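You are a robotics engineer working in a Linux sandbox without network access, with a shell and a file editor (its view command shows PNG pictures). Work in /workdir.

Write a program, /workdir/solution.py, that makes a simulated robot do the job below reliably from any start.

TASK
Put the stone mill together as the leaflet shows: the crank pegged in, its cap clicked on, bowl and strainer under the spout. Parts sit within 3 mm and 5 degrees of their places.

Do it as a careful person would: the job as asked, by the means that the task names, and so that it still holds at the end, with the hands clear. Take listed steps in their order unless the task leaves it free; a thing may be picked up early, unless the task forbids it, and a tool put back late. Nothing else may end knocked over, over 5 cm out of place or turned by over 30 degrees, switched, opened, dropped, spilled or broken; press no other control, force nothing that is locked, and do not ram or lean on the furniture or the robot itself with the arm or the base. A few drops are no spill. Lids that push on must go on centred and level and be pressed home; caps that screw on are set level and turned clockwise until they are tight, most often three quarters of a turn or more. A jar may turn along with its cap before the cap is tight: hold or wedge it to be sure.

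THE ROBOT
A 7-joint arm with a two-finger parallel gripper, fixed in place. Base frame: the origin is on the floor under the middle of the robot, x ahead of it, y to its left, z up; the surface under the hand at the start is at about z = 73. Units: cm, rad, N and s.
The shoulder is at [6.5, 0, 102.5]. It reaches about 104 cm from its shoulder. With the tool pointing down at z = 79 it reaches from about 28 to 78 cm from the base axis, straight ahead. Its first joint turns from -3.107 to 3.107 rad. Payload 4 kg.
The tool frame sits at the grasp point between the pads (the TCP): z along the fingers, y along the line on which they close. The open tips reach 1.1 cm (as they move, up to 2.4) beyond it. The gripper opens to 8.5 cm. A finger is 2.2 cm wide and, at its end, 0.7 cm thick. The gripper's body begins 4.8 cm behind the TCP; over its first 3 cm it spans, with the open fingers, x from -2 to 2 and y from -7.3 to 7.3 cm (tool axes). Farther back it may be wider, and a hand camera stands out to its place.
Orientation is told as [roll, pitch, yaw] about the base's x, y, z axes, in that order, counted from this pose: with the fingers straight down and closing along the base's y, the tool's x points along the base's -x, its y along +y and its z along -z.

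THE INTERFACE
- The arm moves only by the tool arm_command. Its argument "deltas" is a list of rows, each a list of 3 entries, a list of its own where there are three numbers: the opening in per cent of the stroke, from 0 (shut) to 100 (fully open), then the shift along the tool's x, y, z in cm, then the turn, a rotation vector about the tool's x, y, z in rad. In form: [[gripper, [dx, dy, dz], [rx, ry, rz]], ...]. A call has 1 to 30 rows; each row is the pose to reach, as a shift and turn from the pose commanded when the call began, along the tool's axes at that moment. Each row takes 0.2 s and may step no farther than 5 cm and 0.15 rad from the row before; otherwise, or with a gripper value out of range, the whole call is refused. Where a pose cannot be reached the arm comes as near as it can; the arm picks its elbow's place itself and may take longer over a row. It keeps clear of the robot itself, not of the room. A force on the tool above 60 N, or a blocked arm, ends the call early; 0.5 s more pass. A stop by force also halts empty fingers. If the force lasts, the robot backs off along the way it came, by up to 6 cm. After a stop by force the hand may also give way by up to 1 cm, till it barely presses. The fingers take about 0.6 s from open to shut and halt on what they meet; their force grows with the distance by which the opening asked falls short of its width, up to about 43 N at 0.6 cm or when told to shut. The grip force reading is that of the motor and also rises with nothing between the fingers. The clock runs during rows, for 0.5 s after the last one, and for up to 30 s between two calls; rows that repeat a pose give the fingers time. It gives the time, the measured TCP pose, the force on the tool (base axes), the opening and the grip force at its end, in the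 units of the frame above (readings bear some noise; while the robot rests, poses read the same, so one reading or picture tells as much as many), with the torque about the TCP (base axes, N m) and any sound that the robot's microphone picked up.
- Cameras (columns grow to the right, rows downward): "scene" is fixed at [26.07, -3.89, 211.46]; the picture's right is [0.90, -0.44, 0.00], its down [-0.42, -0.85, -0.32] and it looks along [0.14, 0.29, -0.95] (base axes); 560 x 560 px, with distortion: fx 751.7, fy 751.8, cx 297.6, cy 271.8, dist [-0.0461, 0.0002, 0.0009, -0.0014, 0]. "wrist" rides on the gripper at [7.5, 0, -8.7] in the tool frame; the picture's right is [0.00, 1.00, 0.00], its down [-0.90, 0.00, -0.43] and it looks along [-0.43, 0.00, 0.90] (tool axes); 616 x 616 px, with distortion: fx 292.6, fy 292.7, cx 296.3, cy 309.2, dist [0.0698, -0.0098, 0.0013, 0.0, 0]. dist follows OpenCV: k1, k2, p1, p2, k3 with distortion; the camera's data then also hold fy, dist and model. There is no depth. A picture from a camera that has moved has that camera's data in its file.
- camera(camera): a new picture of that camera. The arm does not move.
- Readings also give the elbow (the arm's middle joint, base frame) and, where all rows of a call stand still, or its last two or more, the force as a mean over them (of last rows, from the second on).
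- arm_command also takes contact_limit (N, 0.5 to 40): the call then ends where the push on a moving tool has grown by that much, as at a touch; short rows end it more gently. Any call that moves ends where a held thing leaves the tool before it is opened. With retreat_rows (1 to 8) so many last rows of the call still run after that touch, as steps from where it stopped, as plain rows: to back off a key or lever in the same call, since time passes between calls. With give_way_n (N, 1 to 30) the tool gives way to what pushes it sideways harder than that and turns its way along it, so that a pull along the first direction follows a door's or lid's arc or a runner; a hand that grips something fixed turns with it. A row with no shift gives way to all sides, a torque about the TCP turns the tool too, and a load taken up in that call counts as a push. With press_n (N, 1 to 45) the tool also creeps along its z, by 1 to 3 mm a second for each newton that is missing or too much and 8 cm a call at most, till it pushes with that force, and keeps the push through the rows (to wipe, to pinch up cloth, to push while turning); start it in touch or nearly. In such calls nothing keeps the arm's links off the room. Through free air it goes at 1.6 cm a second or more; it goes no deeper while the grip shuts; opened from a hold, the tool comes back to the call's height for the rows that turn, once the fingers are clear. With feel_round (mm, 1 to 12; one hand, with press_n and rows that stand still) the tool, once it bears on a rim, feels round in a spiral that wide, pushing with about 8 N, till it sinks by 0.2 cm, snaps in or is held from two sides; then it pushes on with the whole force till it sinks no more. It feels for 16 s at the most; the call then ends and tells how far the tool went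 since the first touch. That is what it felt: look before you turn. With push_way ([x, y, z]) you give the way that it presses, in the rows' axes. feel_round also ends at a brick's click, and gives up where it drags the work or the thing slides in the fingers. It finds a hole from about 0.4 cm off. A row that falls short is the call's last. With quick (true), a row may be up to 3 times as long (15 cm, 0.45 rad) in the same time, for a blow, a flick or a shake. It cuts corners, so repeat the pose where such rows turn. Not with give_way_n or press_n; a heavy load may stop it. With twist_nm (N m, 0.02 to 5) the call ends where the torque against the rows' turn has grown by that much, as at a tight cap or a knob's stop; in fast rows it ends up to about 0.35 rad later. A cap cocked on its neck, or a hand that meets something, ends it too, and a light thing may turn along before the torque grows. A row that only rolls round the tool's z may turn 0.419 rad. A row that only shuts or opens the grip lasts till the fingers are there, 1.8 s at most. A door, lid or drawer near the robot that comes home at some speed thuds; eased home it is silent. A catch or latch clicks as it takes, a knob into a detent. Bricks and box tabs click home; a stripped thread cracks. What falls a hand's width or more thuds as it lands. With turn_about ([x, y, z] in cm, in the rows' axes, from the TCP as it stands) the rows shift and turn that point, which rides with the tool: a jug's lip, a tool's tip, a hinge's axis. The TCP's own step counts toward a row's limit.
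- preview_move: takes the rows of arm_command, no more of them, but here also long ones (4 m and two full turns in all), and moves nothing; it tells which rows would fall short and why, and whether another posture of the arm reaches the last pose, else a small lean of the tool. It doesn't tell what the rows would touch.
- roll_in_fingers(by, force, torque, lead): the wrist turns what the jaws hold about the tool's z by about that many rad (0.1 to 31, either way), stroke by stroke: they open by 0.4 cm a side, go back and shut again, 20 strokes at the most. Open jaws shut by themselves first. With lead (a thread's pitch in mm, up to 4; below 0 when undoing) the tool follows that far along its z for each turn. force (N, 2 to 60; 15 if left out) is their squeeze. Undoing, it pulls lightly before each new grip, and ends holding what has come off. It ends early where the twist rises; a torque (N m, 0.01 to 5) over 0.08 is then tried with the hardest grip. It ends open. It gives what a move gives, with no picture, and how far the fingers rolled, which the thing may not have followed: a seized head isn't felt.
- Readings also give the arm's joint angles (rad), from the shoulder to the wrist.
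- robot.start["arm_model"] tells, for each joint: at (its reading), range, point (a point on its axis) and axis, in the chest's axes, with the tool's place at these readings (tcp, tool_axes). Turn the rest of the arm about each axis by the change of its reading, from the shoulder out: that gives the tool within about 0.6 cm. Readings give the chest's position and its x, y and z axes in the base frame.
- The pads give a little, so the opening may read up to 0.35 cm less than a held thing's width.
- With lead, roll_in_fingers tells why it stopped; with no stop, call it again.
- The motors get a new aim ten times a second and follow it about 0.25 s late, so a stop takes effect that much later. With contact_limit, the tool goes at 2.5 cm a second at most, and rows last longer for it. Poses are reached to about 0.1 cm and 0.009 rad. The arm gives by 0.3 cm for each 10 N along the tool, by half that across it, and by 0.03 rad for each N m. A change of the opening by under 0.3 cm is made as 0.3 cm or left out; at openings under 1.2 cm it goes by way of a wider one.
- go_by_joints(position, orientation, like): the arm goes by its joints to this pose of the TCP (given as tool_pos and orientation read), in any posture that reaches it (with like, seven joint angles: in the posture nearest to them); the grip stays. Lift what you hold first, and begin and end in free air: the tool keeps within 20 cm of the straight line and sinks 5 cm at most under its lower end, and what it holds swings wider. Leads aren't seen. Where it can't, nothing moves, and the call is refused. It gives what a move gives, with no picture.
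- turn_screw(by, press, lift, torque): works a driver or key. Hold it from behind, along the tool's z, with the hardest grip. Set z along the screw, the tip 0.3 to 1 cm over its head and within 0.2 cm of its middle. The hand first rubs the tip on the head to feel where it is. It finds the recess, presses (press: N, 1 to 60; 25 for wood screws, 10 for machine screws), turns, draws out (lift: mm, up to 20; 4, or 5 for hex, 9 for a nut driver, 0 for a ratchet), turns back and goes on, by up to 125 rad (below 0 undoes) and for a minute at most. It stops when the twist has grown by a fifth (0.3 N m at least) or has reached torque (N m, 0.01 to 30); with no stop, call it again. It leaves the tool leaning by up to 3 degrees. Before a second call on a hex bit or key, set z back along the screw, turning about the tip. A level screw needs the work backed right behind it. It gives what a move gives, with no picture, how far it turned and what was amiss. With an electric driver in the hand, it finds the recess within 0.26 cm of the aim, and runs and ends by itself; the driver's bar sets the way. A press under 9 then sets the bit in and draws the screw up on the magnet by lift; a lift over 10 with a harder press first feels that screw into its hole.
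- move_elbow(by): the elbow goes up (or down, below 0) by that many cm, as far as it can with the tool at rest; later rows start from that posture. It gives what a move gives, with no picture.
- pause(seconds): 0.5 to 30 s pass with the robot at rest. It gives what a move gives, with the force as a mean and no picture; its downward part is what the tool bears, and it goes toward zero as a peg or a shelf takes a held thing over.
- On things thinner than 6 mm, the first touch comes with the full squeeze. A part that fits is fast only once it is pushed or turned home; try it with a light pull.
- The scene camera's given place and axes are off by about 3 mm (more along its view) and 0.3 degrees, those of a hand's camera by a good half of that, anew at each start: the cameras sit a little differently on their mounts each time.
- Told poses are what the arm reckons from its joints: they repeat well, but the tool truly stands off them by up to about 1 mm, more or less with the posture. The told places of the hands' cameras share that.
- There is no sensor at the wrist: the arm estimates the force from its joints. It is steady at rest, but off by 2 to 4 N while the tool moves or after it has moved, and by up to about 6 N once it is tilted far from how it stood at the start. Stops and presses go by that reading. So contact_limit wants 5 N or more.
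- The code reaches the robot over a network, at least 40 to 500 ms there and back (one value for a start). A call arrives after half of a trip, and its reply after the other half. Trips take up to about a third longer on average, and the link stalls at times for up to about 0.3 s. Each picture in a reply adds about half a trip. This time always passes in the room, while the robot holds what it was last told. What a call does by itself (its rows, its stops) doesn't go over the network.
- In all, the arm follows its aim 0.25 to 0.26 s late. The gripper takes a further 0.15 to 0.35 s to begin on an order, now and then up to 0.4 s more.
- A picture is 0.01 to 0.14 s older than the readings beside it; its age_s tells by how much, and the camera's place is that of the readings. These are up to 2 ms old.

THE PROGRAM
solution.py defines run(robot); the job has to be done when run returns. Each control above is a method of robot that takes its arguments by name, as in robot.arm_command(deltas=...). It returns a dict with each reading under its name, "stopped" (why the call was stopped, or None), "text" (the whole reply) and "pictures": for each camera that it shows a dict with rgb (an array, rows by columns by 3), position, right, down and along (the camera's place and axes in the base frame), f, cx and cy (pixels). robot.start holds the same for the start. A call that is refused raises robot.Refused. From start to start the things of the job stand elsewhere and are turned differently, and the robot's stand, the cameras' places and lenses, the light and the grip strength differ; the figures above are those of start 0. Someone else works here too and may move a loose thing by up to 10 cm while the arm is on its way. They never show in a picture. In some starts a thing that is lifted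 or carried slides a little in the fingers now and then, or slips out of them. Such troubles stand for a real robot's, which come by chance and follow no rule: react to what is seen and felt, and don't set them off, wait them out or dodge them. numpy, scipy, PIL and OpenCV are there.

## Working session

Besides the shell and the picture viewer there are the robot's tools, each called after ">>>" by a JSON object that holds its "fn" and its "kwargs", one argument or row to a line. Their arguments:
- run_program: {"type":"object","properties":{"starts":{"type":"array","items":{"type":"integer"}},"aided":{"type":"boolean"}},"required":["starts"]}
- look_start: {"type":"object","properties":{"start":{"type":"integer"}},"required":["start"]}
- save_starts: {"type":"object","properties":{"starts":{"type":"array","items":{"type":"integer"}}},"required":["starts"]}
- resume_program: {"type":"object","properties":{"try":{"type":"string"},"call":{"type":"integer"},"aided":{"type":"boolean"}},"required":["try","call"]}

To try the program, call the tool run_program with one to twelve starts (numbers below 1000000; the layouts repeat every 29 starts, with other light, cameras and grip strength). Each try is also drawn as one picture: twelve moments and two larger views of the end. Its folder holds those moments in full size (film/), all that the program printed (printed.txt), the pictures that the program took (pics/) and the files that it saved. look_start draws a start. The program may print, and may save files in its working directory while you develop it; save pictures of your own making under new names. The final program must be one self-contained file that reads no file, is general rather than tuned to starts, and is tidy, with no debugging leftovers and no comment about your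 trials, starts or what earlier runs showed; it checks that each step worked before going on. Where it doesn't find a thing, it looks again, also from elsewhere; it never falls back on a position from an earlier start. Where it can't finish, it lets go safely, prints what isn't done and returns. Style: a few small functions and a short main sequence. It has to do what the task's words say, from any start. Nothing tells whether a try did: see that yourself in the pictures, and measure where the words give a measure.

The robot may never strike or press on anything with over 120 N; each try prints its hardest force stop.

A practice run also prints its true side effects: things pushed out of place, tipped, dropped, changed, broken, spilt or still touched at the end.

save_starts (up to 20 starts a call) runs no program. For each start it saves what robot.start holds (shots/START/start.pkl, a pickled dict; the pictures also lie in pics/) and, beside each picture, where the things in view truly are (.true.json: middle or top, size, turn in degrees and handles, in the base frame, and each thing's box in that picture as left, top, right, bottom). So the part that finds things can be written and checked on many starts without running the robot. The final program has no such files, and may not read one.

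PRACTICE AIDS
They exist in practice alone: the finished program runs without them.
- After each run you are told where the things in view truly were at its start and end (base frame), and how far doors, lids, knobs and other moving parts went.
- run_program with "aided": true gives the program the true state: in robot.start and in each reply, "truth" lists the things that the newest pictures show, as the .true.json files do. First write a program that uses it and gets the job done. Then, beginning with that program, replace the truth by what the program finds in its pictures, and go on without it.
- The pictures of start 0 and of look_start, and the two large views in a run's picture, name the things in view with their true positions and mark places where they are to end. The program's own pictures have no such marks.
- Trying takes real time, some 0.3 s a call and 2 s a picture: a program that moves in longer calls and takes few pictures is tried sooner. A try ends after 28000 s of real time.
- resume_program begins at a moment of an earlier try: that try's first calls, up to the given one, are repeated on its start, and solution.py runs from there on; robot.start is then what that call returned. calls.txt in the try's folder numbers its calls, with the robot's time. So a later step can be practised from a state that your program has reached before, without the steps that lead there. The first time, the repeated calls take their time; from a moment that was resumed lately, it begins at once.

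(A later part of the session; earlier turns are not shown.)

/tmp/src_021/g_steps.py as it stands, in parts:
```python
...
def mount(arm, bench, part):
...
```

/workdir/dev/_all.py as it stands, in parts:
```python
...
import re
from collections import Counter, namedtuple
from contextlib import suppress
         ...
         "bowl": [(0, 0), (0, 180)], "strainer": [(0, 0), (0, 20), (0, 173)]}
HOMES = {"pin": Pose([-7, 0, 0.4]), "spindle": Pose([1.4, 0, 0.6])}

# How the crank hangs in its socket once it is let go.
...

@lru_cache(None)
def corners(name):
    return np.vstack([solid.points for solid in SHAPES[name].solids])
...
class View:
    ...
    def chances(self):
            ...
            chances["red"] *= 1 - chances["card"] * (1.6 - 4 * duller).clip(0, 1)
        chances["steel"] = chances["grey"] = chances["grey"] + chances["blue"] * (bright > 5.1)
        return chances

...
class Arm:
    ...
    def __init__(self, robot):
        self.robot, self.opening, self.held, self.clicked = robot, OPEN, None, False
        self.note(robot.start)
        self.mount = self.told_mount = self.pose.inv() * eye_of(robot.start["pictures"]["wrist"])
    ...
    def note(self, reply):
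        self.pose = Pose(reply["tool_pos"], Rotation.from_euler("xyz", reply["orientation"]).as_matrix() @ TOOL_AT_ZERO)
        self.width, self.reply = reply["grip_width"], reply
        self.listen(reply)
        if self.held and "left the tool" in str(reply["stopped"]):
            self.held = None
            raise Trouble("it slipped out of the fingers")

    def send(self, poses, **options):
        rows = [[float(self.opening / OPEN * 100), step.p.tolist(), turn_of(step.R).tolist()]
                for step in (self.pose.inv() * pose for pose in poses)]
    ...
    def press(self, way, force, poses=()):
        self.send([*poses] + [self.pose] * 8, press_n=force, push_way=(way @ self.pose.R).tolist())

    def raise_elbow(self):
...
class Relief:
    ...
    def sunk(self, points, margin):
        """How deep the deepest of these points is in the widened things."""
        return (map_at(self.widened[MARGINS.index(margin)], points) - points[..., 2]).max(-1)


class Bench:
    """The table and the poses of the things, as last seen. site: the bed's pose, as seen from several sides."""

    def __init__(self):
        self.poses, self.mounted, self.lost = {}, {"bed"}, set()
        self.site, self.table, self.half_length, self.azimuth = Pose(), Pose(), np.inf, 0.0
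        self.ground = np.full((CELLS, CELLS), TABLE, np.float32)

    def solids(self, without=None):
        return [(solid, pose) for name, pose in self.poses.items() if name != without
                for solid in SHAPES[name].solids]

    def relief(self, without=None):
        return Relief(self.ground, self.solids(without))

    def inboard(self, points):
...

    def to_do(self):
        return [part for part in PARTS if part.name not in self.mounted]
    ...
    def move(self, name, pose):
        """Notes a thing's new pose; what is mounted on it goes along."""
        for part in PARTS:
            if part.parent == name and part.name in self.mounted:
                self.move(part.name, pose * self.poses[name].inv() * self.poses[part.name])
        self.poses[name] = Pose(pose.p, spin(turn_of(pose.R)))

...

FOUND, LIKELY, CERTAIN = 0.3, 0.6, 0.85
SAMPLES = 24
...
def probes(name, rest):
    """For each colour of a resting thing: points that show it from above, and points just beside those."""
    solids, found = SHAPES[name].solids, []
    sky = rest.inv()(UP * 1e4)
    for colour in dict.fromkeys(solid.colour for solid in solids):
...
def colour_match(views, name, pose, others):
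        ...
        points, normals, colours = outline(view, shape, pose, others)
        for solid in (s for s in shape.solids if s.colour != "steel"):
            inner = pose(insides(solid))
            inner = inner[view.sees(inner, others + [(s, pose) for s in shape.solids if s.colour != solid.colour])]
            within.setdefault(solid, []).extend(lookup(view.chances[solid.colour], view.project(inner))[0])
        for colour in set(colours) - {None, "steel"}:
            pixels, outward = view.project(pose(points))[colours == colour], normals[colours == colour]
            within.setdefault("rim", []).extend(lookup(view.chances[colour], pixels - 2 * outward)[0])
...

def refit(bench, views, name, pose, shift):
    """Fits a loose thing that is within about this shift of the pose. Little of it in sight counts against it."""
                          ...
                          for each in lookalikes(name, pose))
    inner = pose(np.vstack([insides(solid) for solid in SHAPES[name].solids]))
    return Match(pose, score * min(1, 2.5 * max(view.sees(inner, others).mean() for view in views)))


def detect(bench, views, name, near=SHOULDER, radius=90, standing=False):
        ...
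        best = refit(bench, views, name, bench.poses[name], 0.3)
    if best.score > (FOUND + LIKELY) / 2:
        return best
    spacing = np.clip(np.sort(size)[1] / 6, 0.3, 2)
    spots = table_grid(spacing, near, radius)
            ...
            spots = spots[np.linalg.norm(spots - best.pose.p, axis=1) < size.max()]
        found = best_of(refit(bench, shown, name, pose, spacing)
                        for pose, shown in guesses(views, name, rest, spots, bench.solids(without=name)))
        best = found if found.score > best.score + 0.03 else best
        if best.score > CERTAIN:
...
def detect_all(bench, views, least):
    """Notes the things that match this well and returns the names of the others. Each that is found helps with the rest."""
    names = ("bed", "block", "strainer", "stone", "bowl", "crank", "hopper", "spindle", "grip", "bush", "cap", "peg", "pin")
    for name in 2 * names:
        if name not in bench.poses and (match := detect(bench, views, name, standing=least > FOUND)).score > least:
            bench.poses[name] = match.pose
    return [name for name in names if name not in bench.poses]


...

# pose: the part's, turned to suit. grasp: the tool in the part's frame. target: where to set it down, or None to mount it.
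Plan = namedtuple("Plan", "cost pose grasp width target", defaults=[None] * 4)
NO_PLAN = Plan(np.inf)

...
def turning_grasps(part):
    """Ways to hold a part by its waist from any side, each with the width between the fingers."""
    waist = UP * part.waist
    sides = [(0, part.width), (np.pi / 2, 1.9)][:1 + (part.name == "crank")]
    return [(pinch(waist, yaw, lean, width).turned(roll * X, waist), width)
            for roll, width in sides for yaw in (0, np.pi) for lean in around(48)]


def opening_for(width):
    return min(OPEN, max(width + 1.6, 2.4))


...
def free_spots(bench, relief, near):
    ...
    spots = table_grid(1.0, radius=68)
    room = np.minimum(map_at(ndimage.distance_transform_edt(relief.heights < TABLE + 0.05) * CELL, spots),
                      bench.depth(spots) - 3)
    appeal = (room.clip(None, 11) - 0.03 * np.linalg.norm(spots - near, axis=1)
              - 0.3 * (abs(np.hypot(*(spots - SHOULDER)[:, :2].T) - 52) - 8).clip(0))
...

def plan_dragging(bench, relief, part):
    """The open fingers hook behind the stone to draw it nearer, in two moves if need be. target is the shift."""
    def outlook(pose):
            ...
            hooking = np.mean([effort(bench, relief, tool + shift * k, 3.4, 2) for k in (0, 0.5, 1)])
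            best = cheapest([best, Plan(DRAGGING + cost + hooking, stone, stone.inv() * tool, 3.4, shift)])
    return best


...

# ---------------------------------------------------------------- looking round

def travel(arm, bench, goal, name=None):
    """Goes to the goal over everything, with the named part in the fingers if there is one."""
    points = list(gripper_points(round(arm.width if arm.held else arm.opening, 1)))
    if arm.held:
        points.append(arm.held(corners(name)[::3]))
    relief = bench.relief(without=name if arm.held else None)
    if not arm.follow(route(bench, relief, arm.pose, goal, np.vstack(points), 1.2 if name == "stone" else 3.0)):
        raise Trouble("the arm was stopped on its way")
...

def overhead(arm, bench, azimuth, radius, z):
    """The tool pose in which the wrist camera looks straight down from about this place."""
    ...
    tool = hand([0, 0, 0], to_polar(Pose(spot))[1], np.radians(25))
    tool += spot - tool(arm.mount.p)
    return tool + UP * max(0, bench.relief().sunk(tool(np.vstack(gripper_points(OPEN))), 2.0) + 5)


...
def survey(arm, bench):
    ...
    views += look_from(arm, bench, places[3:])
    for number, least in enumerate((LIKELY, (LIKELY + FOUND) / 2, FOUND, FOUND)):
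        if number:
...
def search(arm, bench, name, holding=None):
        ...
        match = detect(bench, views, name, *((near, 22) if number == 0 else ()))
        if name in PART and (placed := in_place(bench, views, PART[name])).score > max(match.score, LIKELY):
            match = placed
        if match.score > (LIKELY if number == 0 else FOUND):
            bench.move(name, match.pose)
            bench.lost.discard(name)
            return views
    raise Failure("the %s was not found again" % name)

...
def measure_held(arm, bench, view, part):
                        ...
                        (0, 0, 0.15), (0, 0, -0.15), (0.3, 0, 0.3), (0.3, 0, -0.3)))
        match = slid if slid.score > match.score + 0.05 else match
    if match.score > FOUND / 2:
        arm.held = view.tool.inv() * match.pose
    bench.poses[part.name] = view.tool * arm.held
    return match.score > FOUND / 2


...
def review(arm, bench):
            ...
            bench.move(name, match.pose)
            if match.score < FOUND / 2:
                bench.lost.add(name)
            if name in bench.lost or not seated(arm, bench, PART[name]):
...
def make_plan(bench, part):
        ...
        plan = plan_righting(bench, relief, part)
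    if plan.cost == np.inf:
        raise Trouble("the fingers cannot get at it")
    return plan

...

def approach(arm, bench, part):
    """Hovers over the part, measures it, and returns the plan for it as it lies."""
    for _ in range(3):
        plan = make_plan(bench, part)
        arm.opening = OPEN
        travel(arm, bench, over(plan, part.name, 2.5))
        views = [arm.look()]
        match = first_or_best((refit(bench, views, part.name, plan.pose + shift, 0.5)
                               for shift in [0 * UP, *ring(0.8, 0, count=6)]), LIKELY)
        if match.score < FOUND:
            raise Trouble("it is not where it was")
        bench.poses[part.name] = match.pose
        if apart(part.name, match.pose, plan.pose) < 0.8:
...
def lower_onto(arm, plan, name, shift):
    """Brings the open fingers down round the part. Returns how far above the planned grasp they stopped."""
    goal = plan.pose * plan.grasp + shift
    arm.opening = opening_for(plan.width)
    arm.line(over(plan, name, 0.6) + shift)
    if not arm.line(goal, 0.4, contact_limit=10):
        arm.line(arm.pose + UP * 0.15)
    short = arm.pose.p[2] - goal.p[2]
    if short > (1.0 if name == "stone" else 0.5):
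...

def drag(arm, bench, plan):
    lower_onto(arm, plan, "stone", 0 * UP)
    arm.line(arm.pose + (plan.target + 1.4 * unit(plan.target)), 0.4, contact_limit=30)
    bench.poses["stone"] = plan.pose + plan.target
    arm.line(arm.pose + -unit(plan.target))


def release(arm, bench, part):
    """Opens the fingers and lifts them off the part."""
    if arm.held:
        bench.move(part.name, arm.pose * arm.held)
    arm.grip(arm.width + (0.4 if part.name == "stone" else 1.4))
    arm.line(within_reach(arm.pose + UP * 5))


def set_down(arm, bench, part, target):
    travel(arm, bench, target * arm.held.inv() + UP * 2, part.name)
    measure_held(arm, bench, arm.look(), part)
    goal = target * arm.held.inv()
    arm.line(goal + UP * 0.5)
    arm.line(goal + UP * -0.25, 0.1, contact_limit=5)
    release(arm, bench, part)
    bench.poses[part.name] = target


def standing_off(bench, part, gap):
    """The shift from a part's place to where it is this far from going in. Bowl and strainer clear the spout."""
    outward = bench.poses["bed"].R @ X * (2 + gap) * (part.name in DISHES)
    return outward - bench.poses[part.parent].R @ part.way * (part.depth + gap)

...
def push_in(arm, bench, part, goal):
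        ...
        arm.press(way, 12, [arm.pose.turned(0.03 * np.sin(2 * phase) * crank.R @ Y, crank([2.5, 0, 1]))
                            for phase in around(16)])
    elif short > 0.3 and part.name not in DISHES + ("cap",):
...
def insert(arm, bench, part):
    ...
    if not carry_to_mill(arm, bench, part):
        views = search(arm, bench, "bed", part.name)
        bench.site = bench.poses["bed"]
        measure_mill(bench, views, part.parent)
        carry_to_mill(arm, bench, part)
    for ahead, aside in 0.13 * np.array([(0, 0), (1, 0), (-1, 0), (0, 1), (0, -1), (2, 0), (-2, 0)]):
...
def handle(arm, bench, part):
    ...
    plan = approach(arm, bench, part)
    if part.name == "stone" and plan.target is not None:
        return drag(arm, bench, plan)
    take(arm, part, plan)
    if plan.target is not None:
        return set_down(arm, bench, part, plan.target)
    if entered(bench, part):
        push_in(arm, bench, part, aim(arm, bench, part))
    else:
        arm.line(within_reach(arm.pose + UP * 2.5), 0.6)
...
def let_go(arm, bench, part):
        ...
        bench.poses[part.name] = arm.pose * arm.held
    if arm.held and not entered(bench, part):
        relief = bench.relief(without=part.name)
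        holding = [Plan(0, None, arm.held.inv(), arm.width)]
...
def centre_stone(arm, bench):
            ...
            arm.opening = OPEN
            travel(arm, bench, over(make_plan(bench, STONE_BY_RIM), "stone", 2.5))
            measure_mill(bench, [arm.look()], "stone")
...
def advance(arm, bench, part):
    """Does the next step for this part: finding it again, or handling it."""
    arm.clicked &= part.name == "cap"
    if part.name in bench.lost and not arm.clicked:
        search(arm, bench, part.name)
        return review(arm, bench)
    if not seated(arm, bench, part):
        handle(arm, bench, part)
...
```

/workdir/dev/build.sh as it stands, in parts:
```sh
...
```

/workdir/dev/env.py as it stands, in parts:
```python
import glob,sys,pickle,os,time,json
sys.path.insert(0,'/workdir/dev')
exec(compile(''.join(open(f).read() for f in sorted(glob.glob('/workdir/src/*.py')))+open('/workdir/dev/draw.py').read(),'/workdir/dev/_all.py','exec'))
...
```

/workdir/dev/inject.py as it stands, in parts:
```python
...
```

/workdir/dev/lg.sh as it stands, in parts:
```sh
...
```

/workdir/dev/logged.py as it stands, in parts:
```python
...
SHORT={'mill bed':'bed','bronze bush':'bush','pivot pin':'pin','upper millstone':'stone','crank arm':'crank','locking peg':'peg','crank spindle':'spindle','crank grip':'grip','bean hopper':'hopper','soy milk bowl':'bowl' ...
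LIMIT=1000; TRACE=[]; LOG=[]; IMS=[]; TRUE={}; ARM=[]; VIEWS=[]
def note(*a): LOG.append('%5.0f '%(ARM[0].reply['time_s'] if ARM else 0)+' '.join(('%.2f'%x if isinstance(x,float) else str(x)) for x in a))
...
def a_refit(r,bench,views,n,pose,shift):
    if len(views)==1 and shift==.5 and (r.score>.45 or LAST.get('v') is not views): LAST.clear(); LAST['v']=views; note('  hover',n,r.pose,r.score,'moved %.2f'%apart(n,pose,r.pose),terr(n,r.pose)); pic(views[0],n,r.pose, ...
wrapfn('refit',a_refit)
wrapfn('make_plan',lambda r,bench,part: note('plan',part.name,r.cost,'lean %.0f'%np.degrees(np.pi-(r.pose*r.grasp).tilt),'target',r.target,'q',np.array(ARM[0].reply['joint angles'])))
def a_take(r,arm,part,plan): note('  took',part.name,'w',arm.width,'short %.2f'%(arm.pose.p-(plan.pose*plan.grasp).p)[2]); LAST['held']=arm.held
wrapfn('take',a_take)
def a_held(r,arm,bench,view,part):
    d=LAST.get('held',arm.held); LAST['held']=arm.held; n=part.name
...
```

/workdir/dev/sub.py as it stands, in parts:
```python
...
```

```bash
cd /workdir; W=200 dev/lg.sh 026_start52 0 640 'detect|hover|plan (hopper|spindle|pin)|took (hopper|spindle|pin)|held (hopper|spindle)|!'; W=200 dev/lg.sh 026_start53 140 235; python3 dev/verdict.py 026_start52 026_start53 026_start54
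```

```text
 28 detect block (2.54 41.58 73.02 yaw -43.9 tilt .0) .59 err [-.06 .08 .04] 
 28 detect hopper (25.25 37.28 73.07 yaw -.1 tilt .4) .35 err [ .04 .17 -1.13] tilt 0
 28 detect hopper (25.54 36.43 75.35 yaw .7 tilt 4.7) .42 err [ .24 -.51 1.14] tilt 0
 76 detect hopper (25.11 37.02 75.45 yaw -.0 tilt .4) .51 err [-.07 -.08 1.25] tilt 0
 83 hover bush (26.97 58.08 72.96 yaw 67.6 tilt .3) .79 moved .20 err [-.13 -.11 -.04] tilt 0
 111 plan pin .01 lean 0 target None q [ .9 .84 .05 .98 -.04 1.32 -.09]
 118 hover pin (15.43 46.06 73.03 yaw 75.7 tilt .3) .80 moved .48 err [-.17 -.35 -.37] tilt 0
 125 took pin w .99 short -.03
 150 ! ['row 19: contact'] F [-.2 3.2 2. ] z 88.6 w .96
 169 ! ['row 18: contact'] F [0. 2.7 1.3] z 88.6 w .99
 189 ! ['row 20: contact'] F [-1.1 1.3 3.2] z 88.6 w .99
 200 hover stone (33.17 66.87 72.96 yaw -168.3 tilt .3) .91 moved .18 err [-.13 -.04 -.04] yaw 1
 214 hover stone (28.28 63.06 72.91 yaw -166.3 tilt .3) .93 moved .38 err [-.12 -.15 -.09] 
 230 hover stone (27.63 61.61 72.96 yaw -166.1 tilt .3) .96 moved .19 err [-.29 .1 -.05] 
 262 ! ['row 27: contact'] F [ .2 -.7 -6.3] z 89.8 w 7.17
 284 hover crank (16.24 36.02 72.93 yaw -49.6 tilt .3) .85 moved .13 err [-.26 .02 -.09] yaw -1
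 329 hover peg (32.61 32.70 72.98 yaw 53.4 tilt .1) 1.00 moved .15 err [-.08 -.1 .02] tilt 0
 360 plan spindle .75 lean 0 target None q [ .87 .84 -.15 .81 .12 1.5 -.16]
 365 hover spindle (21.64 4.47 73.04 yaw 118.4 tilt .2) .45 moved .27 err [-.05 -.04 -.61] tilt 0
 365 hover spindle (21.83 4.17 73.01 yaw 118.5 tilt .1) .50 moved .18 err [ .14 -.33 -.64] tilt 0
 374 took spindle w 1.22 short .08
 381 held spindle s.94 slid [ .02 -.02 -.1 ] [.2 2.3 0. ] misfit [4.04 .13 .05] err [-.3 -.44 -.52] tilt 1
 384 held spindle s.83 slid [ .02 .02 -.03] [ .2 -.1 -0. ] misfit [2.39 .05 0. ] err [-.32 -.42 -.48] tilt 3
 392 held spindle s.89 slid [ .01 -.02 -.01] [ 0. -.1 -0. ] misfit [-.24 .11 0. ] err [-.39 -.48 -.41] tilt 3
 403 hover grip (21.29 64.02 72.96 yaw 72.0 tilt .3) .87 moved .23 err [-.21 -.2 -.04] tilt 0
 447 hover cap (3.98 55.30 72.96 yaw 134.3 tilt .5) 1.00 moved .17 err [-.03 -.09 .01] tilt 0
 473 ! ['heard: snap'] F [-1.3 1.5 12.3] z 96.9 w 2.21
 509 plan hopper .01 lean 0 target None q [ .76 .82 -.13 .93 .1 1.4 -.14]
 514 hover hopper (25.49 37.35 75.30 yaw 56.3 tilt 2.0) .17 moved .53 err [.17 .17 1.1 ] tilt 0
 514 plan hopper .17 lean 6 target None q [ .92 .54 -.23 1.88 .15 .75 -.26]
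 518 hover hopper (25.84 37.71 75.24 yaw 78.6 tilt 6.7) .38 moved .28 err [.34 .44 1.03] tilt 0
 518 plan hopper .20 lean 8 target None q [ .93 .5 -.27 1.96 .32 .63 -.05]
 522 hover hopper (25.36 37.84 75.11 yaw 5.2 tilt 6.7) .42 moved .22 err [.03 .47 .89] tilt 0
 522 hover hopper (25.91 37.75 75.11 yaw 47.2 tilt 1.5) .51 moved .56 err [.38 .29 .87] tilt 0
 530 took hopper w 5.41 short -.00
 537 held hopper s.42 slid [-.61 -.02 .8 ] [ .2 -9.6 0. ] misfit [2.48 1.28 .16] err [-.11 -.08 -.02] tilt 10
 540 held hopper s.63 slid [-.08 -0. .08] [ 0. -1.5 0. ] misfit [1.67 .21 .03] err [-.16 -.12 -.11] tilt 1
 547 held hopper s.58 slid [-0. -0. 0.] [ 0. -.1 -0. ] misfit [-.05 .12 0. ] err [-.12 -.13 -.12] tilt 1
 560 hover bowl (65.35 2.28 72.92 yaw -31.5 tilt .4) .77 moved .07 err [-.15 .07 -.08] tilt 0
 581 ! ['row 10: contact'] F [ 0. -.4 1.6] z 79.2 w .58
 592 hover strainer (51.24 15.78 72.94 yaw -134.4 tilt .1) .92 moved .20 err [-.01 -.08 .01] 
 616 ! ['row 20: contact'] F [-.5 -.6 .9] z 8.8 w 1.60
 145 plan stone .41 lean 0 target None q [ 1.08 1.02 -.07 1.09 .08 .77 -.04]
 150 hover stone (34.79 57.93 72.97 yaw 68.5 tilt .2) 1.00 moved .38 err [ .1 -.07 -.03] yaw -1
 157 took stone w 7.15 short .11
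 163 ! ['row 16: the held thing left the tool'] F [-.8 -.8 -.7] z 9.4 w 2.75
 163 ## stone: it slipped out of the fingers
 179 detect stone (4.43 52.68 72.91 yaw 58.9 tilt .0) .94 err [ .13 -.02 -.09] 
 179 in_place stone .11 misfit [-.09 .07 .24] err [ 6.92 -15.81 11.71] yaw 10 bed s.84 err [ .13 -.08 -.01] 
 193 in_place pin .57 misfit [-.08 .11 .01] err [ .06 -.17 -.08] bed s.94 err [ .12 -.1 -0. ] | bush s.97 err [ .09 -.08 0. ] tilt 0
 193 reviewed; to do ['stone', 'crank', 'peg'] set()
 193 plan stone .59 lean 0 target None q [ .91 .18 .03 1.97 -.01 .56 .01]
 200 hover stone (4.40 52.64 73.00 yaw 59.0 tilt .3) .99 moved .12 err [ .1 -.05 -0. ] 
 207 took stone w 7.15 short .21
 216 held stone s.89 slid [-.03 -.01 .04] [ .6 -.5 0. ] misfit [4.92 .24 .02] err [ .1 -.02 .01] tilt 1 
 216 mill bed s.88 err [ .06 -.07 -.02] | bed s.88 err [ .06 -.07 -.02] 
 218 held stone s.96 slid [ .01 -.01 -0. ] [.3 .2 .2] misfit [3.53 .06 .01] err [.09 0. .02] tilt 1 
 218 mill bed s.86 err [ .07 -.08 -.01] 
 227 ! ['row 26: contact'] F [-.6 .6 -8.3] z 89.7 w 7.15
 227 held stone s.94 slid [-.01 -0. .01] [ .2 -.1 .2] misfit [-0. .14 .01] err [ .04 -.08 -0. ] 
 227 pushed stone True left .00 F [-.6 .6 -8.3]
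 232 steered [-0. .02 0. ] true [-.02 .04] y0 pin t0 bed s.86 err [ .08 -.08 .01] | stone s.86 err [ .04 -.08 .02] | bed s.86 err [ .08 -.07 0. ] | stone s.78 err [ .1 -.05 .01] 
026_start52 bush [-0.02 -0.01  0.  ] t0 | pin [0. 0. 0.] t1 | stone [-0.16 -0.01  0.  ] t0 y-0 | crank [ 0.04  0.08 -0.16] t1 y-0 | peg [0.08 0.03 0.  ] t0 | spindle [-0.04 -0.09  0.1 ] t1 | grip [0.   0.   0.02] t1 | cap [-0.14 -0.01  0.05] t1 | hopper [0.13 0.01 0.  ] t0 | bowl [-0.13 -0.09 -0.05] t0 | strainer [ 0.06 -0.06  0.1 ] t0 y-0
026_start53 bush [ 0.04 -0.04  0.  ] t0 | pin [-0.08 -0.06  0.  ] t1 | stone [-0.05 -0.1   0.  ] t0 y1 | crank [-0.1  -0.12 -0.15] t1 y1 | peg [ 0.08 -0.05  0.  ] t0 | spindle [ 0.03 -0.02  0.1 ] t1 | grip [-0.08 -0.06  0.02] t1 | cap [-0.08 -0.06  0.05] t1 | hopper [-0.04 -0.01  0.  ] t0 | bowl [-0.1  -0.1  -0.05] t0 | strainer [-0.   -0.05  0.1 ] t0 y-0
026_start54 bush [0.11 0.05 0.  ] t0 | pin [-0.08  0.07  0.  ] t0 | stone [0.03 0.11 0.  ] t0 y-1 | crank [-0.05  0.05 -0.15] t1 y-1 | peg [ 0.   -0.03  0.  ] t0 | spindle [-0.06  0.03  0.1 ] t1 | grip [0.   0.   0.02] t1 | cap [-0.14 -0.01  0.05] t1 | hopper [-0.01  0.09  0.  ] t0 | bowl [-0.    0.22 -0.05] t0 | strainer [ 0.06 -0.03  0.1 ] t0 y0
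```

```bash
cd /workdir; cp -r src /tmp/src_026; cat > /tmp/e2.py <<'EOF'
import sys; sys.path.insert(0,'/workdir/dev')
from sub import sub
# ---- things
sub('b','''HOMES = {"pin": Pose([-7, 0, 0.4]), "spindle": Pose([1.4, 0, 0.6])}
''','''
# The things in the order in which they are best found, and the block's holes for some of them.
THINGS = ("bed", "block", "strainer", "stone", "bowl", "crank", "hopper", "spindle", "grip", "bush", "cap", "peg", "pin")
HOMES = {"pin": Pose([-7, 0, 0.4]), "spindle": Pose([1.4, 0, 0.6]), "hopper": Pose([6.4, 0, 1.2])}
''')
sub('b','''@lru_cache(None)
def resting_poses(name):''','''def coloured(name, pose):
    """The solids of a thing whose colours can be relied on. The pin mirrors things, and gleams only on top."""
    solids = SHAPES[name].solids
    return solids if name != "pin" else solids[1:] if abs(pose.R[2, 2]) > 0.7 else solids[:1]


@lru_cache(None)
def resting_poses(name):''')
# ---- vision
sub('c','''        chances["steel"] = chances["grey"] = chances["grey"] + chances["blue"] * (bright > 5.1)
''','''        chances["grey"] += chances["blue"] * (bright > 5.1)
        chances["steel"] = cv2.dilate(chances["grey"] * np.float32(-4 * darker - 0.8).clip(0, 1), np.ones((3, 3)))
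''')
# ---- arm
sub('d','''        self.robot, self.opening, self.held, self.clicked = robot, OPEN, None, False
''','''        self.robot, self.opening, self.held, self.clicked = robot, OPEN, None, False
''')
sub('d','''        self.width, self.reply = reply["grip_width"], reply
        self.listen(reply)
        if self.held and "left the tool" in str(reply["stopped"]):
            self.held = None
            raise Trouble("it slipped out of the fingers")
''','''        self.width, self.reply = reply["grip_width"], reply
        self.listen(reply)
        if self.held and self.slipped():
            raise Trouble("it slipped out of the fingers")

    def slipped(self):
        return "left the tool" in str(self.reply["stopped"]) or self.width < 0.1
''')
sub('d','''        self.send([*poses] + [self.pose] * 8, press_n=force, push_way=(way @ self.pose.R).tolist())
''','''        poses = [self.pose, *poses]
        self.send(poses + poses[-1:] * 7, press_n=force, push_way=(way @ self.pose.R).tolist())
''')
# ---- bench
sub('e','''    """The table and the poses of the things, as last seen. site: the bed's pose, as seen from several sides."""

    def __init__(self):
        self.poses, self.mounted, self.lost = {}, {"bed"}, set()
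''','''    """The table and the poses of the things, as last seen.

    site: the bed's pose, as seen from several sides. lost: the things that have to be found again.
    decoys: for each thing, the poses in which it seemed to be but was not.
    """

    def __init__(self):
        self.poses, self.mounted, self.lost, self.decoys = {}, {"bed"}, set(), defaultdict(list)
''')
sub('a','from collections import Counter, namedtuple','from collections import Counter, defaultdict, namedtuple')
sub('e','''    def relief(self, without=None):
        return Relief(self.ground, self.solids(without))
''','''    def relief(self, without=None, floor=TABLE):
        return Relief(self.ground.clip(floor), self.solids(without))
''')
sub('e','''        return (map_at(self.widened[MARGINS.index(margin)], points) - points[..., 2]).max(-1)
''','''        return (map_at(self.widened[MARGINS.index(margin)], points) - points[..., 2]).max(-1)

    def gaps(self, level):
        """A map of the distance to the nearest thing that rises over this level; it is below 0 within one."""
        free = self.heights < level
        return (ndimage.distance_transform_edt(free) - ndimage.distance_transform_edt(~free)) * CELL
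''')
sub('e','''    solids, found = SHAPES[name].solids, []
''','''    solids, found = coloured(name, rest), []
''')
sub('e','''        for solid in (s for s in shape.solids if s.colour != "steel"):
''','''        for solid in coloured(name, pose):
''')
sub('e','''        for colour in set(colours) - {None, "steel"}:
''','''        for colour in set(colours) & {solid.colour for solid in coloured(name, pose)}:
''')
sub('e','''def refit(bench, views, name, pose, shift):''','''def in_sight(view, name, pose, others):
    """The share of a thing that the view shows."""
    return view.sees(pose(np.vstack([insides(solid) for solid in SHAPES[name].solids])), others).mean()


def refit(bench, views, name, pose, shift):''')
sub('e','''    inner = pose(np.vstack([insides(solid) for solid in SHAPES[name].solids]))
    return Match(pose, score * min(1, 2.5 * max(view.sees(inner, others).mean() for view in views)))
''','''    return Match(pose, score * min(1, 2.5 * max(in_sight(view, name, pose, others) for view in views)))
''')
sub('e','''    if best.score > (FOUND + LIKELY) / 2:
        return best
''','''    if best.score > FAIR:
        return best
''')
sub('e','FOUND, LIKELY, CERTAIN = 0.3, 0.6, 0.85','ABSENT, FOUND, FAIR, LIKELY, CERTAIN = 0.15, 0.3, 0.45, 0.6, 0.85')
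sub('e','''        found = best_of(refit(bench, shown, name, pose, spacing)
                        for pose, shown in guesses(views, name, rest, spots, bench.solids(without=name)))
''','''        matches = [refit(bench, shown, name, pose, spacing)
                   for pose, shown in guesses(views, name, rest, spots, bench.solids(without=name))]
        found = best_of(match._replace(score=match.score * 0.7 ** bench.misled(name, match.pose)) for match in matches)
''')
sub('e','''    def to_do(self):''','''    def misled(self, name, pose):
        """How often a thing was looked for in vain near this pose."""
        return sum(np.linalg.norm(pose(middle(name)) - decoy(middle(name))) < 2 for decoy in self.decoys[name])

    def to_do(self):''')
sub('e','''    names = ("bed", "block", "strainer", "stone", "bowl", "crank", "hopper", "spindle", "grip", "bush", "cap", "peg", "pin")
    for name in 2 * names:
        if name not in bench.poses and (match := detect(bench, views, name, standing=least > FOUND)).score > least:
            bench.poses[name] = match.pose
    return [name for name in names if name not in bench.poses]
''','''    for name in 2 * THINGS:
        if name not in bench.poses and (name not in HOMES or "block" in bench.poses):
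            match = detect(bench, views, name, standing=least > FOUND)
            if match.score > least:
                bench.poses[name] = match.pose
    return [name for name in THINGS if name not in bench.poses]


def take_stock(bench, views, but=None):
    """Notes as lost the loose things that these views should show close by in their old places, and do not."""
    for name in set(THINGS) - (bench.mounted - {"bed"}) - {but}:
        pose, others = bench.poses[name], bench.solids(without=name)
        shown = [view for view in views if np.linalg.norm((view.eye.p - pose.p)[:2]) < 30
                 and in_sight(view, name, pose, others) > (0.3 if name == "bed" else 0.7)]
        if shown and refit(bench, shown, name, pose, 0.5).score < ABSENT:
            bench.lost.add(name)
''')
# ---- plans
sub('f','''# pose: the part's, turned to suit. grasp: the tool in the part's frame. target: where to set it down, or None to mount it.
Plan = namedtuple("Plan", "cost pose grasp width target", defaults=[None] * 4)
''','''# pose: the part's, turned to suit. grasp: the tool in the part's frame. width: between the fingers.
# The part is mounted, unless there is a target to set it down at or a shift to slide it by.
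Plan = namedtuple("Plan", "cost pose grasp width target shift", defaults=[None] * 5)
''')
sub('f','''    """Ways to hold a part by its waist from any side, each with the width between the fingers."""
    waist = UP * part.waist
    sides = [(0, part.width), (np.pi / 2, 1.9)][:1 + (part.name == "crank")]
    return [(pinch(waist, yaw, lean, width).turned(roll * X, waist), width)
            for roll, width in sides for yaw in (0, np.pi) for lean in around(48)]


def opening_for(width):
    return min(OPEN, max(width + 1.6, 2.4))
''','''    """Ways to hold a part by its waist from any side, or else by its ends, each with the width between the fingers."""
    waist, length = UP * part.waist, corners(part.name)[:, 2].max()
    grasps = [(pinch(waist, yaw, lean, part.width), part.width) for yaw in (0, np.pi) for lean in around(48)]
    if length < 7 and part.name != "hopper":
        grasps += [(Pose(UP * length / 2, spin(X * np.pi / 2)) * pinch([x, 0, 0], yaw, lean, length), length)
                   for x in (0, 0.5, -0.5, 0.9, -0.9) for yaw in (0, np.pi)
                   for lean in around(1 if part.name in ROUND else 48)]
    return grasps


def opening_for(width):
    return width and min(OPEN, max(width + 1.6, 2.4))
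''')
sub('f','''    room = np.minimum(map_at(ndimage.distance_transform_edt(relief.heights < TABLE + 0.05) * CELL, spots),
                      bench.depth(spots) - 3)
''','''    room = np.minimum(map_at(relief.gaps(TABLE + 0.05), spots), bench.depth(spots) - 3)
''')
sub('f','''def plan_dragging(bench, relief, part):
    """The open fingers hook behind the stone to draw it nearer, in two moves if need be. target is the shift."""''','''def plan_hooking(bench, relief, part):
    """The open fingers hook behind the stone to draw it nearer, in two moves if need be."""''')
sub('f','''Plan(DRAGGING + cost + hooking, stone, stone.inv() * tool, 3.4, shift)])
    return best
''','''Plan(DRAGGING + cost + hooking, stone, stone.inv() * tool, 3.4, shift=shift)])
    return best


def plan_sliding(bench, relief, part):
    """The shut fingers press on a part that is hemmed in or far out, and draw it into the open."""
    pose = bench.poses[part.name]
    body = pose(corners(part.name))
    gaps = relief.gaps(body[:, 2].min() + 0.5)
    shifts = np.array([heading(bearing) * np.arange(0, 8.5, 0.5)[:, None] for bearing in around(24)])
    moved = body + shifts[:, :, None]
    room = np.minimum(map_at(gaps, moved), bench.depth(moved) - 2).min(2)
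    free = np.logical_and.accumulate(room > min(room[0, 0], 1) - CELL, axis=1)
    far = (np.linalg.norm((pose.p + shifts - SHOULDER)[..., :2], axis=2) - 62).clip(0)
    gain = np.where(free, room.clip(None, 5) - 0.3 * far - 0.1 * np.linalg.norm(shifts, axis=2), -np.inf)
    shift = shifts.reshape(-1, 3)[gain.argmax()]
    spot = pose(UP * 0.5) if part.name in DISHES else np.r_[pose(middle(part.name))[:2], body[:, 2].max()]
    tools = [pinch(spot + UP * 0.5, yaw, lean, 0) for yaw in around(16) for lean in LEANS if shift.any()]
    return cheapest(Plan(sum(effort(bench, relief, tool + shift * k, 0, 2) for k in (0, 0.5, 1)),
                         pose, pose.inv() * tool, 0, shift=shift) for tool in tools)
''')
# ---- steps
sub('g','''    relief = bench.relief(without=name if arm.held else None)
''','''    relief = bench.relief(without=name) if arm.held else bench.relief(floor=BED_TOP)
''')
sub('g','''# ---------------------------------------------------------------- looking round
''','''# ---------------------------------------------------------------- looking round

BED_TOP = TABLE + 12  # The empty hand travels over this level, as things may have been moved.

''')
sub('g','''def overhead(arm, bench, azimuth, radius, z):''','''def clear_of(relief, tool, margin, room):
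    """The tool pose, raised till the open hand has this much room over everything."""
    return within_reach(tool + UP * max(0, relief.sunk(tool(np.vstack(gripper_points(OPEN))), margin) + room))


def overhead(arm, bench, azimuth, radius, z):''')
sub('g','''    tool += spot - tool(arm.mount.p)
    return tool + UP * max(0, bench.relief().sunk(tool(np.vstack(gripper_points(OPEN))), 2.0) + 5)
''','''    return clear_of(bench.relief(), tool + (spot - tool(arm.mount.p)), 2.0, 5)
''')
sub('g','enumerate((LIKELY, (LIKELY + FOUND) / 2, FOUND, FOUND))','enumerate((LIKELY, FAIR, FOUND, FOUND))')
sub('g','''        if name in PART and (placed := in_place(bench, views, PART[name])).score > max(match.score, LIKELY):
            match = placed
        if match.score > (LIKELY if number == 0 else FOUND):
            bench.move(name, match.pose)
            bench.lost.discard(name)
            return views
''','''        if name in PART and PART[name].parent in bench.mounted:
            placed = in_place(bench, views, PART[name])
            match = placed if placed.score > max(match.score, FAIR) else match
        if match.score > (LIKELY, FAIR, FOUND, FOUND)[number]:
            bench.move(name, match.pose)
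            bench.site = match.pose if name == "bed" else bench.site
            bench.lost.discard(name)
            return views
''')
sub('g','''        match = slid if slid.score > match.score + 0.05 else match
    if match.score > FOUND / 2:
        arm.held = view.tool.inv() * match.pose
    bench.poses[part.name] = view.tool * arm.held
    return match.score > FOUND / 2
''','''        match = slid if slid.score > 1.2 * match.score + 0.05 else match
    if match.score > ABSENT:
        arm.held = view.tool.inv() * match.pose
    bench.poses[part.name] = view.tool * arm.held
    return match.score > ABSENT
''')
sub('g','''            if match.score < FOUND / 2:
                bench.lost.add(name)''','''            if match.score < ABSENT:
                bench.lost.add(name)''')
sub('g','plan_dragging(bench, relief, part)','plan_hooking(bench, relief, part)')
sub('g','''    if plan.cost == np.inf:
        raise Trouble("the fingers cannot get at it")
''','''    if plan.cost == np.inf and not entered(bench, part):
        plan = plan_sliding(bench, relief, part)
    if plan.cost == np.inf:
        raise Trouble("the fingers cannot get at it")
''')
sub('g','''def approach(arm, bench, part):
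    """Hovers over the part, measures it, and returns the plan for it as it lies."""
    for _ in range(3):
        plan = make_plan(bench, part)
        arm.opening = OPEN
        travel(arm, bench, over(plan, part.name, 2.5))
        views = [arm.look()]
        match = first_or_best((refit(bench, views, part.name, plan.pose + shift, 0.5)
                               for shift in [0 * UP, *ring(0.8, 0, count=6)]), LIKELY)
        if match.score < FOUND:
            raise Trouble("it is not where it was")
''','''def hover(arm, bench, plan, name):
    """Brings the open hand close over a part and returns its view. From higher up it first checks the things around."""
    low = clear_of(bench.relief(), over(plan, name, 2.5), 0.75, 1)
    travel(arm, bench, clear_of(bench.relief(floor=BED_TOP), low, 0.75, CLEARANCE))
    view = arm.look()
    take_stock(bench, [view], but=name)
    if bench.lost:
        raise Trouble("these have been moved: " + ", ".join(bench.lost))
    if arm.pose.p[2] < low.p[2] + 1:
        return view
    if not arm.line(low, contact_limit=12):
        raise Trouble("the hand met something")
    return arm.look()


def approach(arm, bench, part):
    """Hovers over the part, measures it, and returns the plan for it as it lies."""
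    for _ in range(3):
        plan = make_plan(bench, part)
        views = [hover(arm, bench, plan, part.name)]
        match = first_or_best((refit(bench, views, part.name, plan.pose + shift, 0.5)
                               for shift in [0 * UP, *ring(0.8, 0, count=6)]), LIKELY)
        if match.score < FOUND:
            bench.decoys[part.name].append(plan.pose)
            raise Trouble("it is not where it was")
''')
sub('g','''    goal = plan.pose * plan.grasp + shift
    arm.opening = opening_for(plan.width)
    arm.line(over(plan, name, 0.6) + shift)
    if not arm.line(goal, 0.4, contact_limit=10):
        arm.line(arm.pose + UP * 0.15)
''','''    goal, above = plan.pose * plan.grasp + shift, over(plan, name, 0.6) + shift
    arm.grip(opening_for(plan.width))
    if not arm.follow(between(arm.pose, above, 1.0) + between(above, goal, 0.4), contact_limit=10):
        arm.line(arm.pose + UP * 0.15)
''')
sub('g','''def drag(arm, bench, plan):
    lower_onto(arm, plan, "stone", 0 * UP)
    arm.line(arm.pose + (plan.target + 1.4 * unit(plan.target)), 0.4, contact_limit=30)
    bench.poses["stone"] = plan.pose + plan.target
    arm.line(arm.pose + -unit(plan.target))


def release(arm, bench, part):
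    """Opens the fingers and lifts them off the part."""
    if arm.held:
        bench.move(part.name, arm.pose * arm.held)
    arm.grip(arm.width + (0.4 if part.name == "stone" else 1.4))
    arm.line(within_reach(arm.pose + UP * 5))
''','''def release(arm, bench, part):
    """Opens the fingers a little, lifts them off the part, and then opens them wide."""
    if arm.held:
        bench.move(part.name, arm.pose * arm.held)
    arm.grip(arm.width + (0.4 if part.name == "stone" else 1.4))
    arm.line(clear_of(bench.relief(without=part.name), arm.pose + UP * 5, 0.75, 1))
    arm.grip(OPEN)


def slide(arm, bench, part, plan):
    """Draws a part over the table, with open fingers hooked behind it or with shut ones pressed on it."""
    lower_onto(arm, plan, part.name, 0 * UP)
    if plan.width:
        arm.line(arm.pose + (plan.shift + 1.4 * unit(plan.shift)), 0.4, contact_limit=30)
        arm.line(arm.pose + -unit(plan.shift))
    else:
        arm.press(-UP, 8)
        arm.press(-UP, 20 if part.name == "stone" else 8, between(arm.pose, arm.pose + plan.shift, 0.4))
        arm.line(arm.pose + UP, 0.3)
    bench.poses[part.name] = plan.pose + plan.shift
    release(arm, bench, part)
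''')
sub('g','''                            for phase in around(16)])''','''                            for phase in np.linspace(0, 2 * np.pi, 17)])''')
sub('g','''        views = search(arm, bench, "bed", part.name)
        bench.site = bench.poses["bed"]
        measure_mill(bench, views, part.parent)
''','''        measure_mill(bench, search(arm, bench, "bed", part.name), part.parent)
''')
sub('g','''    if part.name == "stone" and plan.target is not None:
        return drag(arm, bench, plan)
    take(arm, part, plan)
    if plan.target is not None:
''','''    if plan.shift is not None:
        return slide(arm, bench, part, plan)
    take(arm, part, plan)
    if plan.target:
''')
sub('g','''    release(arm, bench, part)
    arm.grip(OPEN)
    match = in_place''','''    release(arm, bench, part)
    match = in_place''')
sub('g','''    if arm.held and not entered(bench, part):
''','''    if arm.held and not arm.slipped() and not entered(bench, part):
''')
sub('g','''                set_down(arm, bench, part, plan.target)
    release(arm, bench, part)
    arm.grip(OPEN)
''','''                return set_down(arm, bench, part, plan.target)
    release(arm, bench, part)
''')
sub('g','''            arm.opening = OPEN
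            travel(arm, bench, over(make_plan''','''            travel(arm, bench, over(make_plan''')
sub('g','''    """Does the next step for this part: finding it again, or handling it."""
    arm.clicked &= part.name == "cap"
    if part.name in bench.lost and not arm.clicked:
        search(arm, bench, part.name)
        return review(arm, bench)
''','''    """Does the next step for this part: finding again what is lost, or handling it."""
    arm.clicked &= part.name == "cap"
    if arm.clicked:
        bench.lost.discard("cap")
    if bench.lost:
        name = min(bench.lost, key=THINGS.index)
        take_stock(bench, search(arm, bench, name), but=name)
        return bench.lost or review(arm, bench)
''')
EOF
python3 /tmp/e2.py && dev/build.sh && cd dev && export OMP_NUM_THREADS=1 OPENBLAS_NUM_THREADS=1 && python3 t19.py && python3 reg.py -p pin,hopper $(cat good.txt) 026_start49 026_start50 026_start51 026_start47
```

```text
Match(pose=(64.23 10.95 73.51 yaw 79.0 tilt 90.0), score=0.44974266244219496) [63.4   8.91 73.51] 2.0320727825164795
Match(pose=(41.96 49.81 85.45 yaw 7.6 tilt 90.1), score=0.46347978071863916) [40.1  48.63 85.44] 2.689603805541992
hopper    held     n 35 old 0.42/0.67 new 0.42/0.67 (54@428) err 0.12/0.19 (64@408)
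hopper    hover    n 13 old 0.17/0.77 new 0.17/0.78 (52@514) err 0.20/1.16 (52@518)
hopper    in_place n 11 old 0.78/1.00 new 0.78/1.00 (54@434) err 0.10/0.15 (45@409)
pin       held     n100 old 0.08/0.43 new 0.48/0.78 (49@174) err 0.45/1.97 (49@185)
pin       hover    n 16 old 0.57/0.69 new 0.57/0.69 (46@127) err 0.15/0.54 (52@118)
pin       in_place n 15 old 0.17/0.68 new 0.17/0.69 (49@192) err 0.20/3.68 (49@192)
```

```bash
cd /workdir/dev; cat > t20.py <<'EOF'
from snap import *
from multiprocessing import Pool
def one(run):
    cv2.setNumThreads(1); out=[]
    D=pickle.load(open(f'/workdir/runs/{run}/looks.pkl','rb'))
    for k,x in enumerate(D['looks']):
        if x['held'] or len(x['poses'])<13: continue
        b,view,l=snap(run,x['t']-.59); v=view(k)
        for name in set(THINGS)-(b.mounted-{'bed'}):
            pose,others=b.poses[name],b.solids(without=name); s=in_sight(v,name,pose,others)
            if np.linalg.norm((v.eye.p-pose.p)[:2])<30 and s>(.3 if name=='bed' else .7):
                e=np.linalg.norm(pose(middle(name))-l['true'][name]['centre']) if name in l['true'] else -1
                sc=refit(b,[v],name,pose,.5).score
                off=refit(b,[v],name,pose+heading(k)*3,.5).score
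                out.append((name,run[-2:],x['t'],s,e,sc,off))
    return out
R=[r for o in Pool(2).map(one,sys.argv[1:]) for r in o]
for n in THINGS:
    rs=[r for r in R if r[0]==n and r[4]<.8]; rs.sort(key=lambda r:r[5])
    print(n,len(rs),' '.join('%.2f(%s@%d s%.1f)'%(r[5],r[1],r[2],r[3]) for r in rs[:4]),'med %.2f'%np.median([r[5] for r in rs]),'| off3: med %.2f share<.15 %.2f <.3 %.2f'%(np.median([r[6] for r in rs]),np.mean([r[6]<.15 for r in rs]),np.mean([r[6]<.3 for r in rs])))
EOF
export OMP_NUM_THREADS=1 OPENBLAS_NUM_THREADS=1; time python3 t20.py $(cat good.txt)
```

```text
bed 176 0.49(62@473 s0.3) 0.51(65@488 s0.3) 0.58(53@526 s0.4) 0.65(62@496 s0.5) med 0.89 | off3: med 0.09 share<.15 0.82 <.3 1.00
block 127 0.55(43@525 s0.8) 0.62(40@553 s0.9) 0.68(54@515 s1.0) 0.71(44@362 s0.9) med 0.97 | off3: med 0.01 share<.15 0.94 <.3 0.99
strainer 26 0.82(45@451 s1.0) 0.83(46@639 s1.0) 0.84(43@297 s0.7) 0.85(65@48 s0.8) med 0.94 | off3: med 0.01 share<.15 1.00 <.3 1.00
stone 71 0.84(43@83 s0.8) 0.87(43@127 s0.8) 0.88(43@133 s1.0) 0.91(52@200 s0.8) med 0.97 | off3: med 0.00 share<.15 1.00 <.3 1.00
bowl 38 0.77(52@560 s1.0) 0.78(54@439 s1.0) 0.79(46@551 s1.0) 0.85(62@473 s1.0) med 0.95 | off3: med 0.03 share<.15 1.00 <.3 1.00
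crank 48 0.82(64@164 s1.0) 0.82(40@88 s0.9) 0.83(64@111 s0.7) 0.83(45@165 s1.0) med 0.94 | off3: med 0.00 share<.15 0.81 <.3 0.98
hopper 69 0.39(62@82 s0.8) 0.49(54@254 s1.0) 0.53(42@187 s0.7) 0.58(65@81 s0.9) med 0.87 | off3: med 0.00 share<.15 0.97 <.3 0.99
spindle 0  med nan | off3: med nan share<.15 nan <.3 nan
grip 61 0.47(48@230 s1.0) 0.48(40@221 s0.9) 0.52(62@50 s1.0) 0.53(52@82 s1.0) med 0.75 | off3: med 0.00 share<.15 0.95 <.3 1.00
bush 13 0.75(45@55 s1.0) 0.79(52@82 s1.0) 0.79(44@63 s1.0) 0.82(54@52 s1.0) med 0.84 | off3: med 0.00 share<.15 1.00 <.3 1.00
cap 136 0.79(44@326 s1.0) 0.79(44@433 s1.0) 0.79(44@340 s1.0) 0.81(44@293 s1.0) med 1.00 | off3: med 0.00 share<.15 0.99 <.3 1.00
peg 94 0.44(42@228 s1.0) 0.61(42@175 s1.0) 0.62(42@89 s1.0) 0.63(44@275 s1.0) med 0.99 | off3: med 0.00 share<.15 1.00 <.3 1.00
pin 0  med nan | off3: med nan share<.15 nan <.3 nan
numpy/_core/fromnumeric.py:3860: RuntimeWarning: Mean of empty slice.
  return _methods._mean(a, axis=axis, dtype=dtype,
numpy/_core/_methods.py:144: RuntimeWarning: invalid value encountered in scalar divide
  ret = ret.dtype.type(ret / rcount)

real	2m22.998s
user	4m23.636s
sys	0m1.505s
```

```bash
cd /workdir; cat > /tmp/e3.py <<'EOF'
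import sys; sys.path.insert(0,'/workdir/dev')
from sub import sub
sub('e','''refit(bench, shown, name, pose, 0.5).score < ABSENT:''','''refit(bench, shown, name, pose, 0.5).score < FOUND:''')
sub('e','''        """Notes a thing's new pose; what is mounted on it goes along."""
        for part in PARTS:
            if part.parent == name and part.name in self.mounted:
                self.move(part.name, pose * self.poses[name].inv() * self.poses[part.name])
''','''        """Notes a thing's new pose; what is mounted on it or stuck in it goes along."""
        riders = [part.name for part in PARTS if part.parent == name and part.name in self.mounted]
        if name == "block":
            riders = [rider for rider, home in HOMES.items()
                      if np.linalg.norm(self.poses[rider].p - self.poses[name](home.p)) < 1]
        for rider in riders:
            self.move(rider, pose * self.poses[name].inv() * self.poses[rider])
''')
sub('g','''        take_stock(bench, search(arm, bench, name), but=name)
        return bench.lost or review(arm, bench)
''','''        take_stock(bench, search(arm, bench, name), but=name)
        if not bench.lost and len(bench.mounted) > 1:
            review(arm, bench)
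        return
''')
L='/workdir/dev/logged.py'
sub(L,"    if len(views)==1 and shift==.5 and","    if not STOCK and len(views)==1 and shift==.5 and")
sub(L,"wrapfn('refit',a_refit)\n","""wrapfn('refit',a_refit)
STOCK=[]; _stock=take_stock
def take_stock(bench,views,but=None):
    STOCK.append(1); _stock(bench,views,but); STOCK.clear(); LAST.clear()
    if bench.lost: note('  stock: lost',[(n,terr(n,bench.poses[n])) for n in bench.lost])
""")
sub(L,"'target',r.target,","'w',r.width,'target',r.target,'shift',r.shift,")
EOF
python3 /tmp/e3.py; cat > dev/inject.py <<'EOF'
_insert=insert
def insert(arm,bench,part):
    todo=DROP.get(part.name)
    if not todo: return _insert(arm,bench,part)
    how=DROP.pop(part.name); relief=bench.relief(without=part.name)
    if how[0]=='board':     # lay it along the bed's board, this far from it
        rest=resting_poses(part.name)[how[2]]; bed=bench.poses['bed']; side=np.sign(bed.inv()(SHOULDER)[1])
        half=np.abs(rest(corners(part.name))[:,1]).max(); best=None
        spots=[bed([x,side*(8.8+half+2.0),0]) for x in range(-4,16,2)]; spots.sort(key=lambda s:-sum(map_at(relief.gaps(TABLE+.3),s+bed.R@X*d-bed.R@Y*-side*2).clip(None,4) for d in (-4,0,4)))
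        for spot in spots:
            ts=[e for yaw in (0,np.pi) for e in equivalents(part.name,upright([*spot[:2],TABLE],bed.yaw+yaw)*rest,True)]
            best=cheapest(Plan(effort(bench,relief,t*arm.held.inv()+UP*2.2,arm.width,2),t) for t in ts)
            if best.pose: break
        note('inject: board',best.pose)
        t=best.pose+bed.R@Y*-side*(2.0-how[1])
        travel(arm,bench,t*arm.held.inv()+UP*2.2,part.name); arm.grip(arm.width+1); bench.poses[part.name]=t
        raise Trouble('injected lay')
    h,lean=how; spot=free_spots(bench,relief,arm.pose.p)[0]
    travel(arm,bench,hand(spot+UP*(h+4),to_polar(Pose(spot))[1]+(spot[0]*7%2-1),np.radians(lean)),part.name)
    arm.grip(OPEN); bench.poses[part.name]=Pose(spot)
    raise Trouble('injected drop')
EOF
sed -i 's/^LIMIT=1000;/LIMIT=1100;/' dev/logged.py
dev/build.sh "DROP={'bush':(3,50),'pin':(3,40),'peg':(3,30),'spindle':(4,30),'grip':(3,45),'cap':(6,50),'hopper':(6,45),'crank':('board',0.3,0),'bowl':(8,20),'strainer':(8,20)}; LIMIT=2600"
```

```text
(no output)
```

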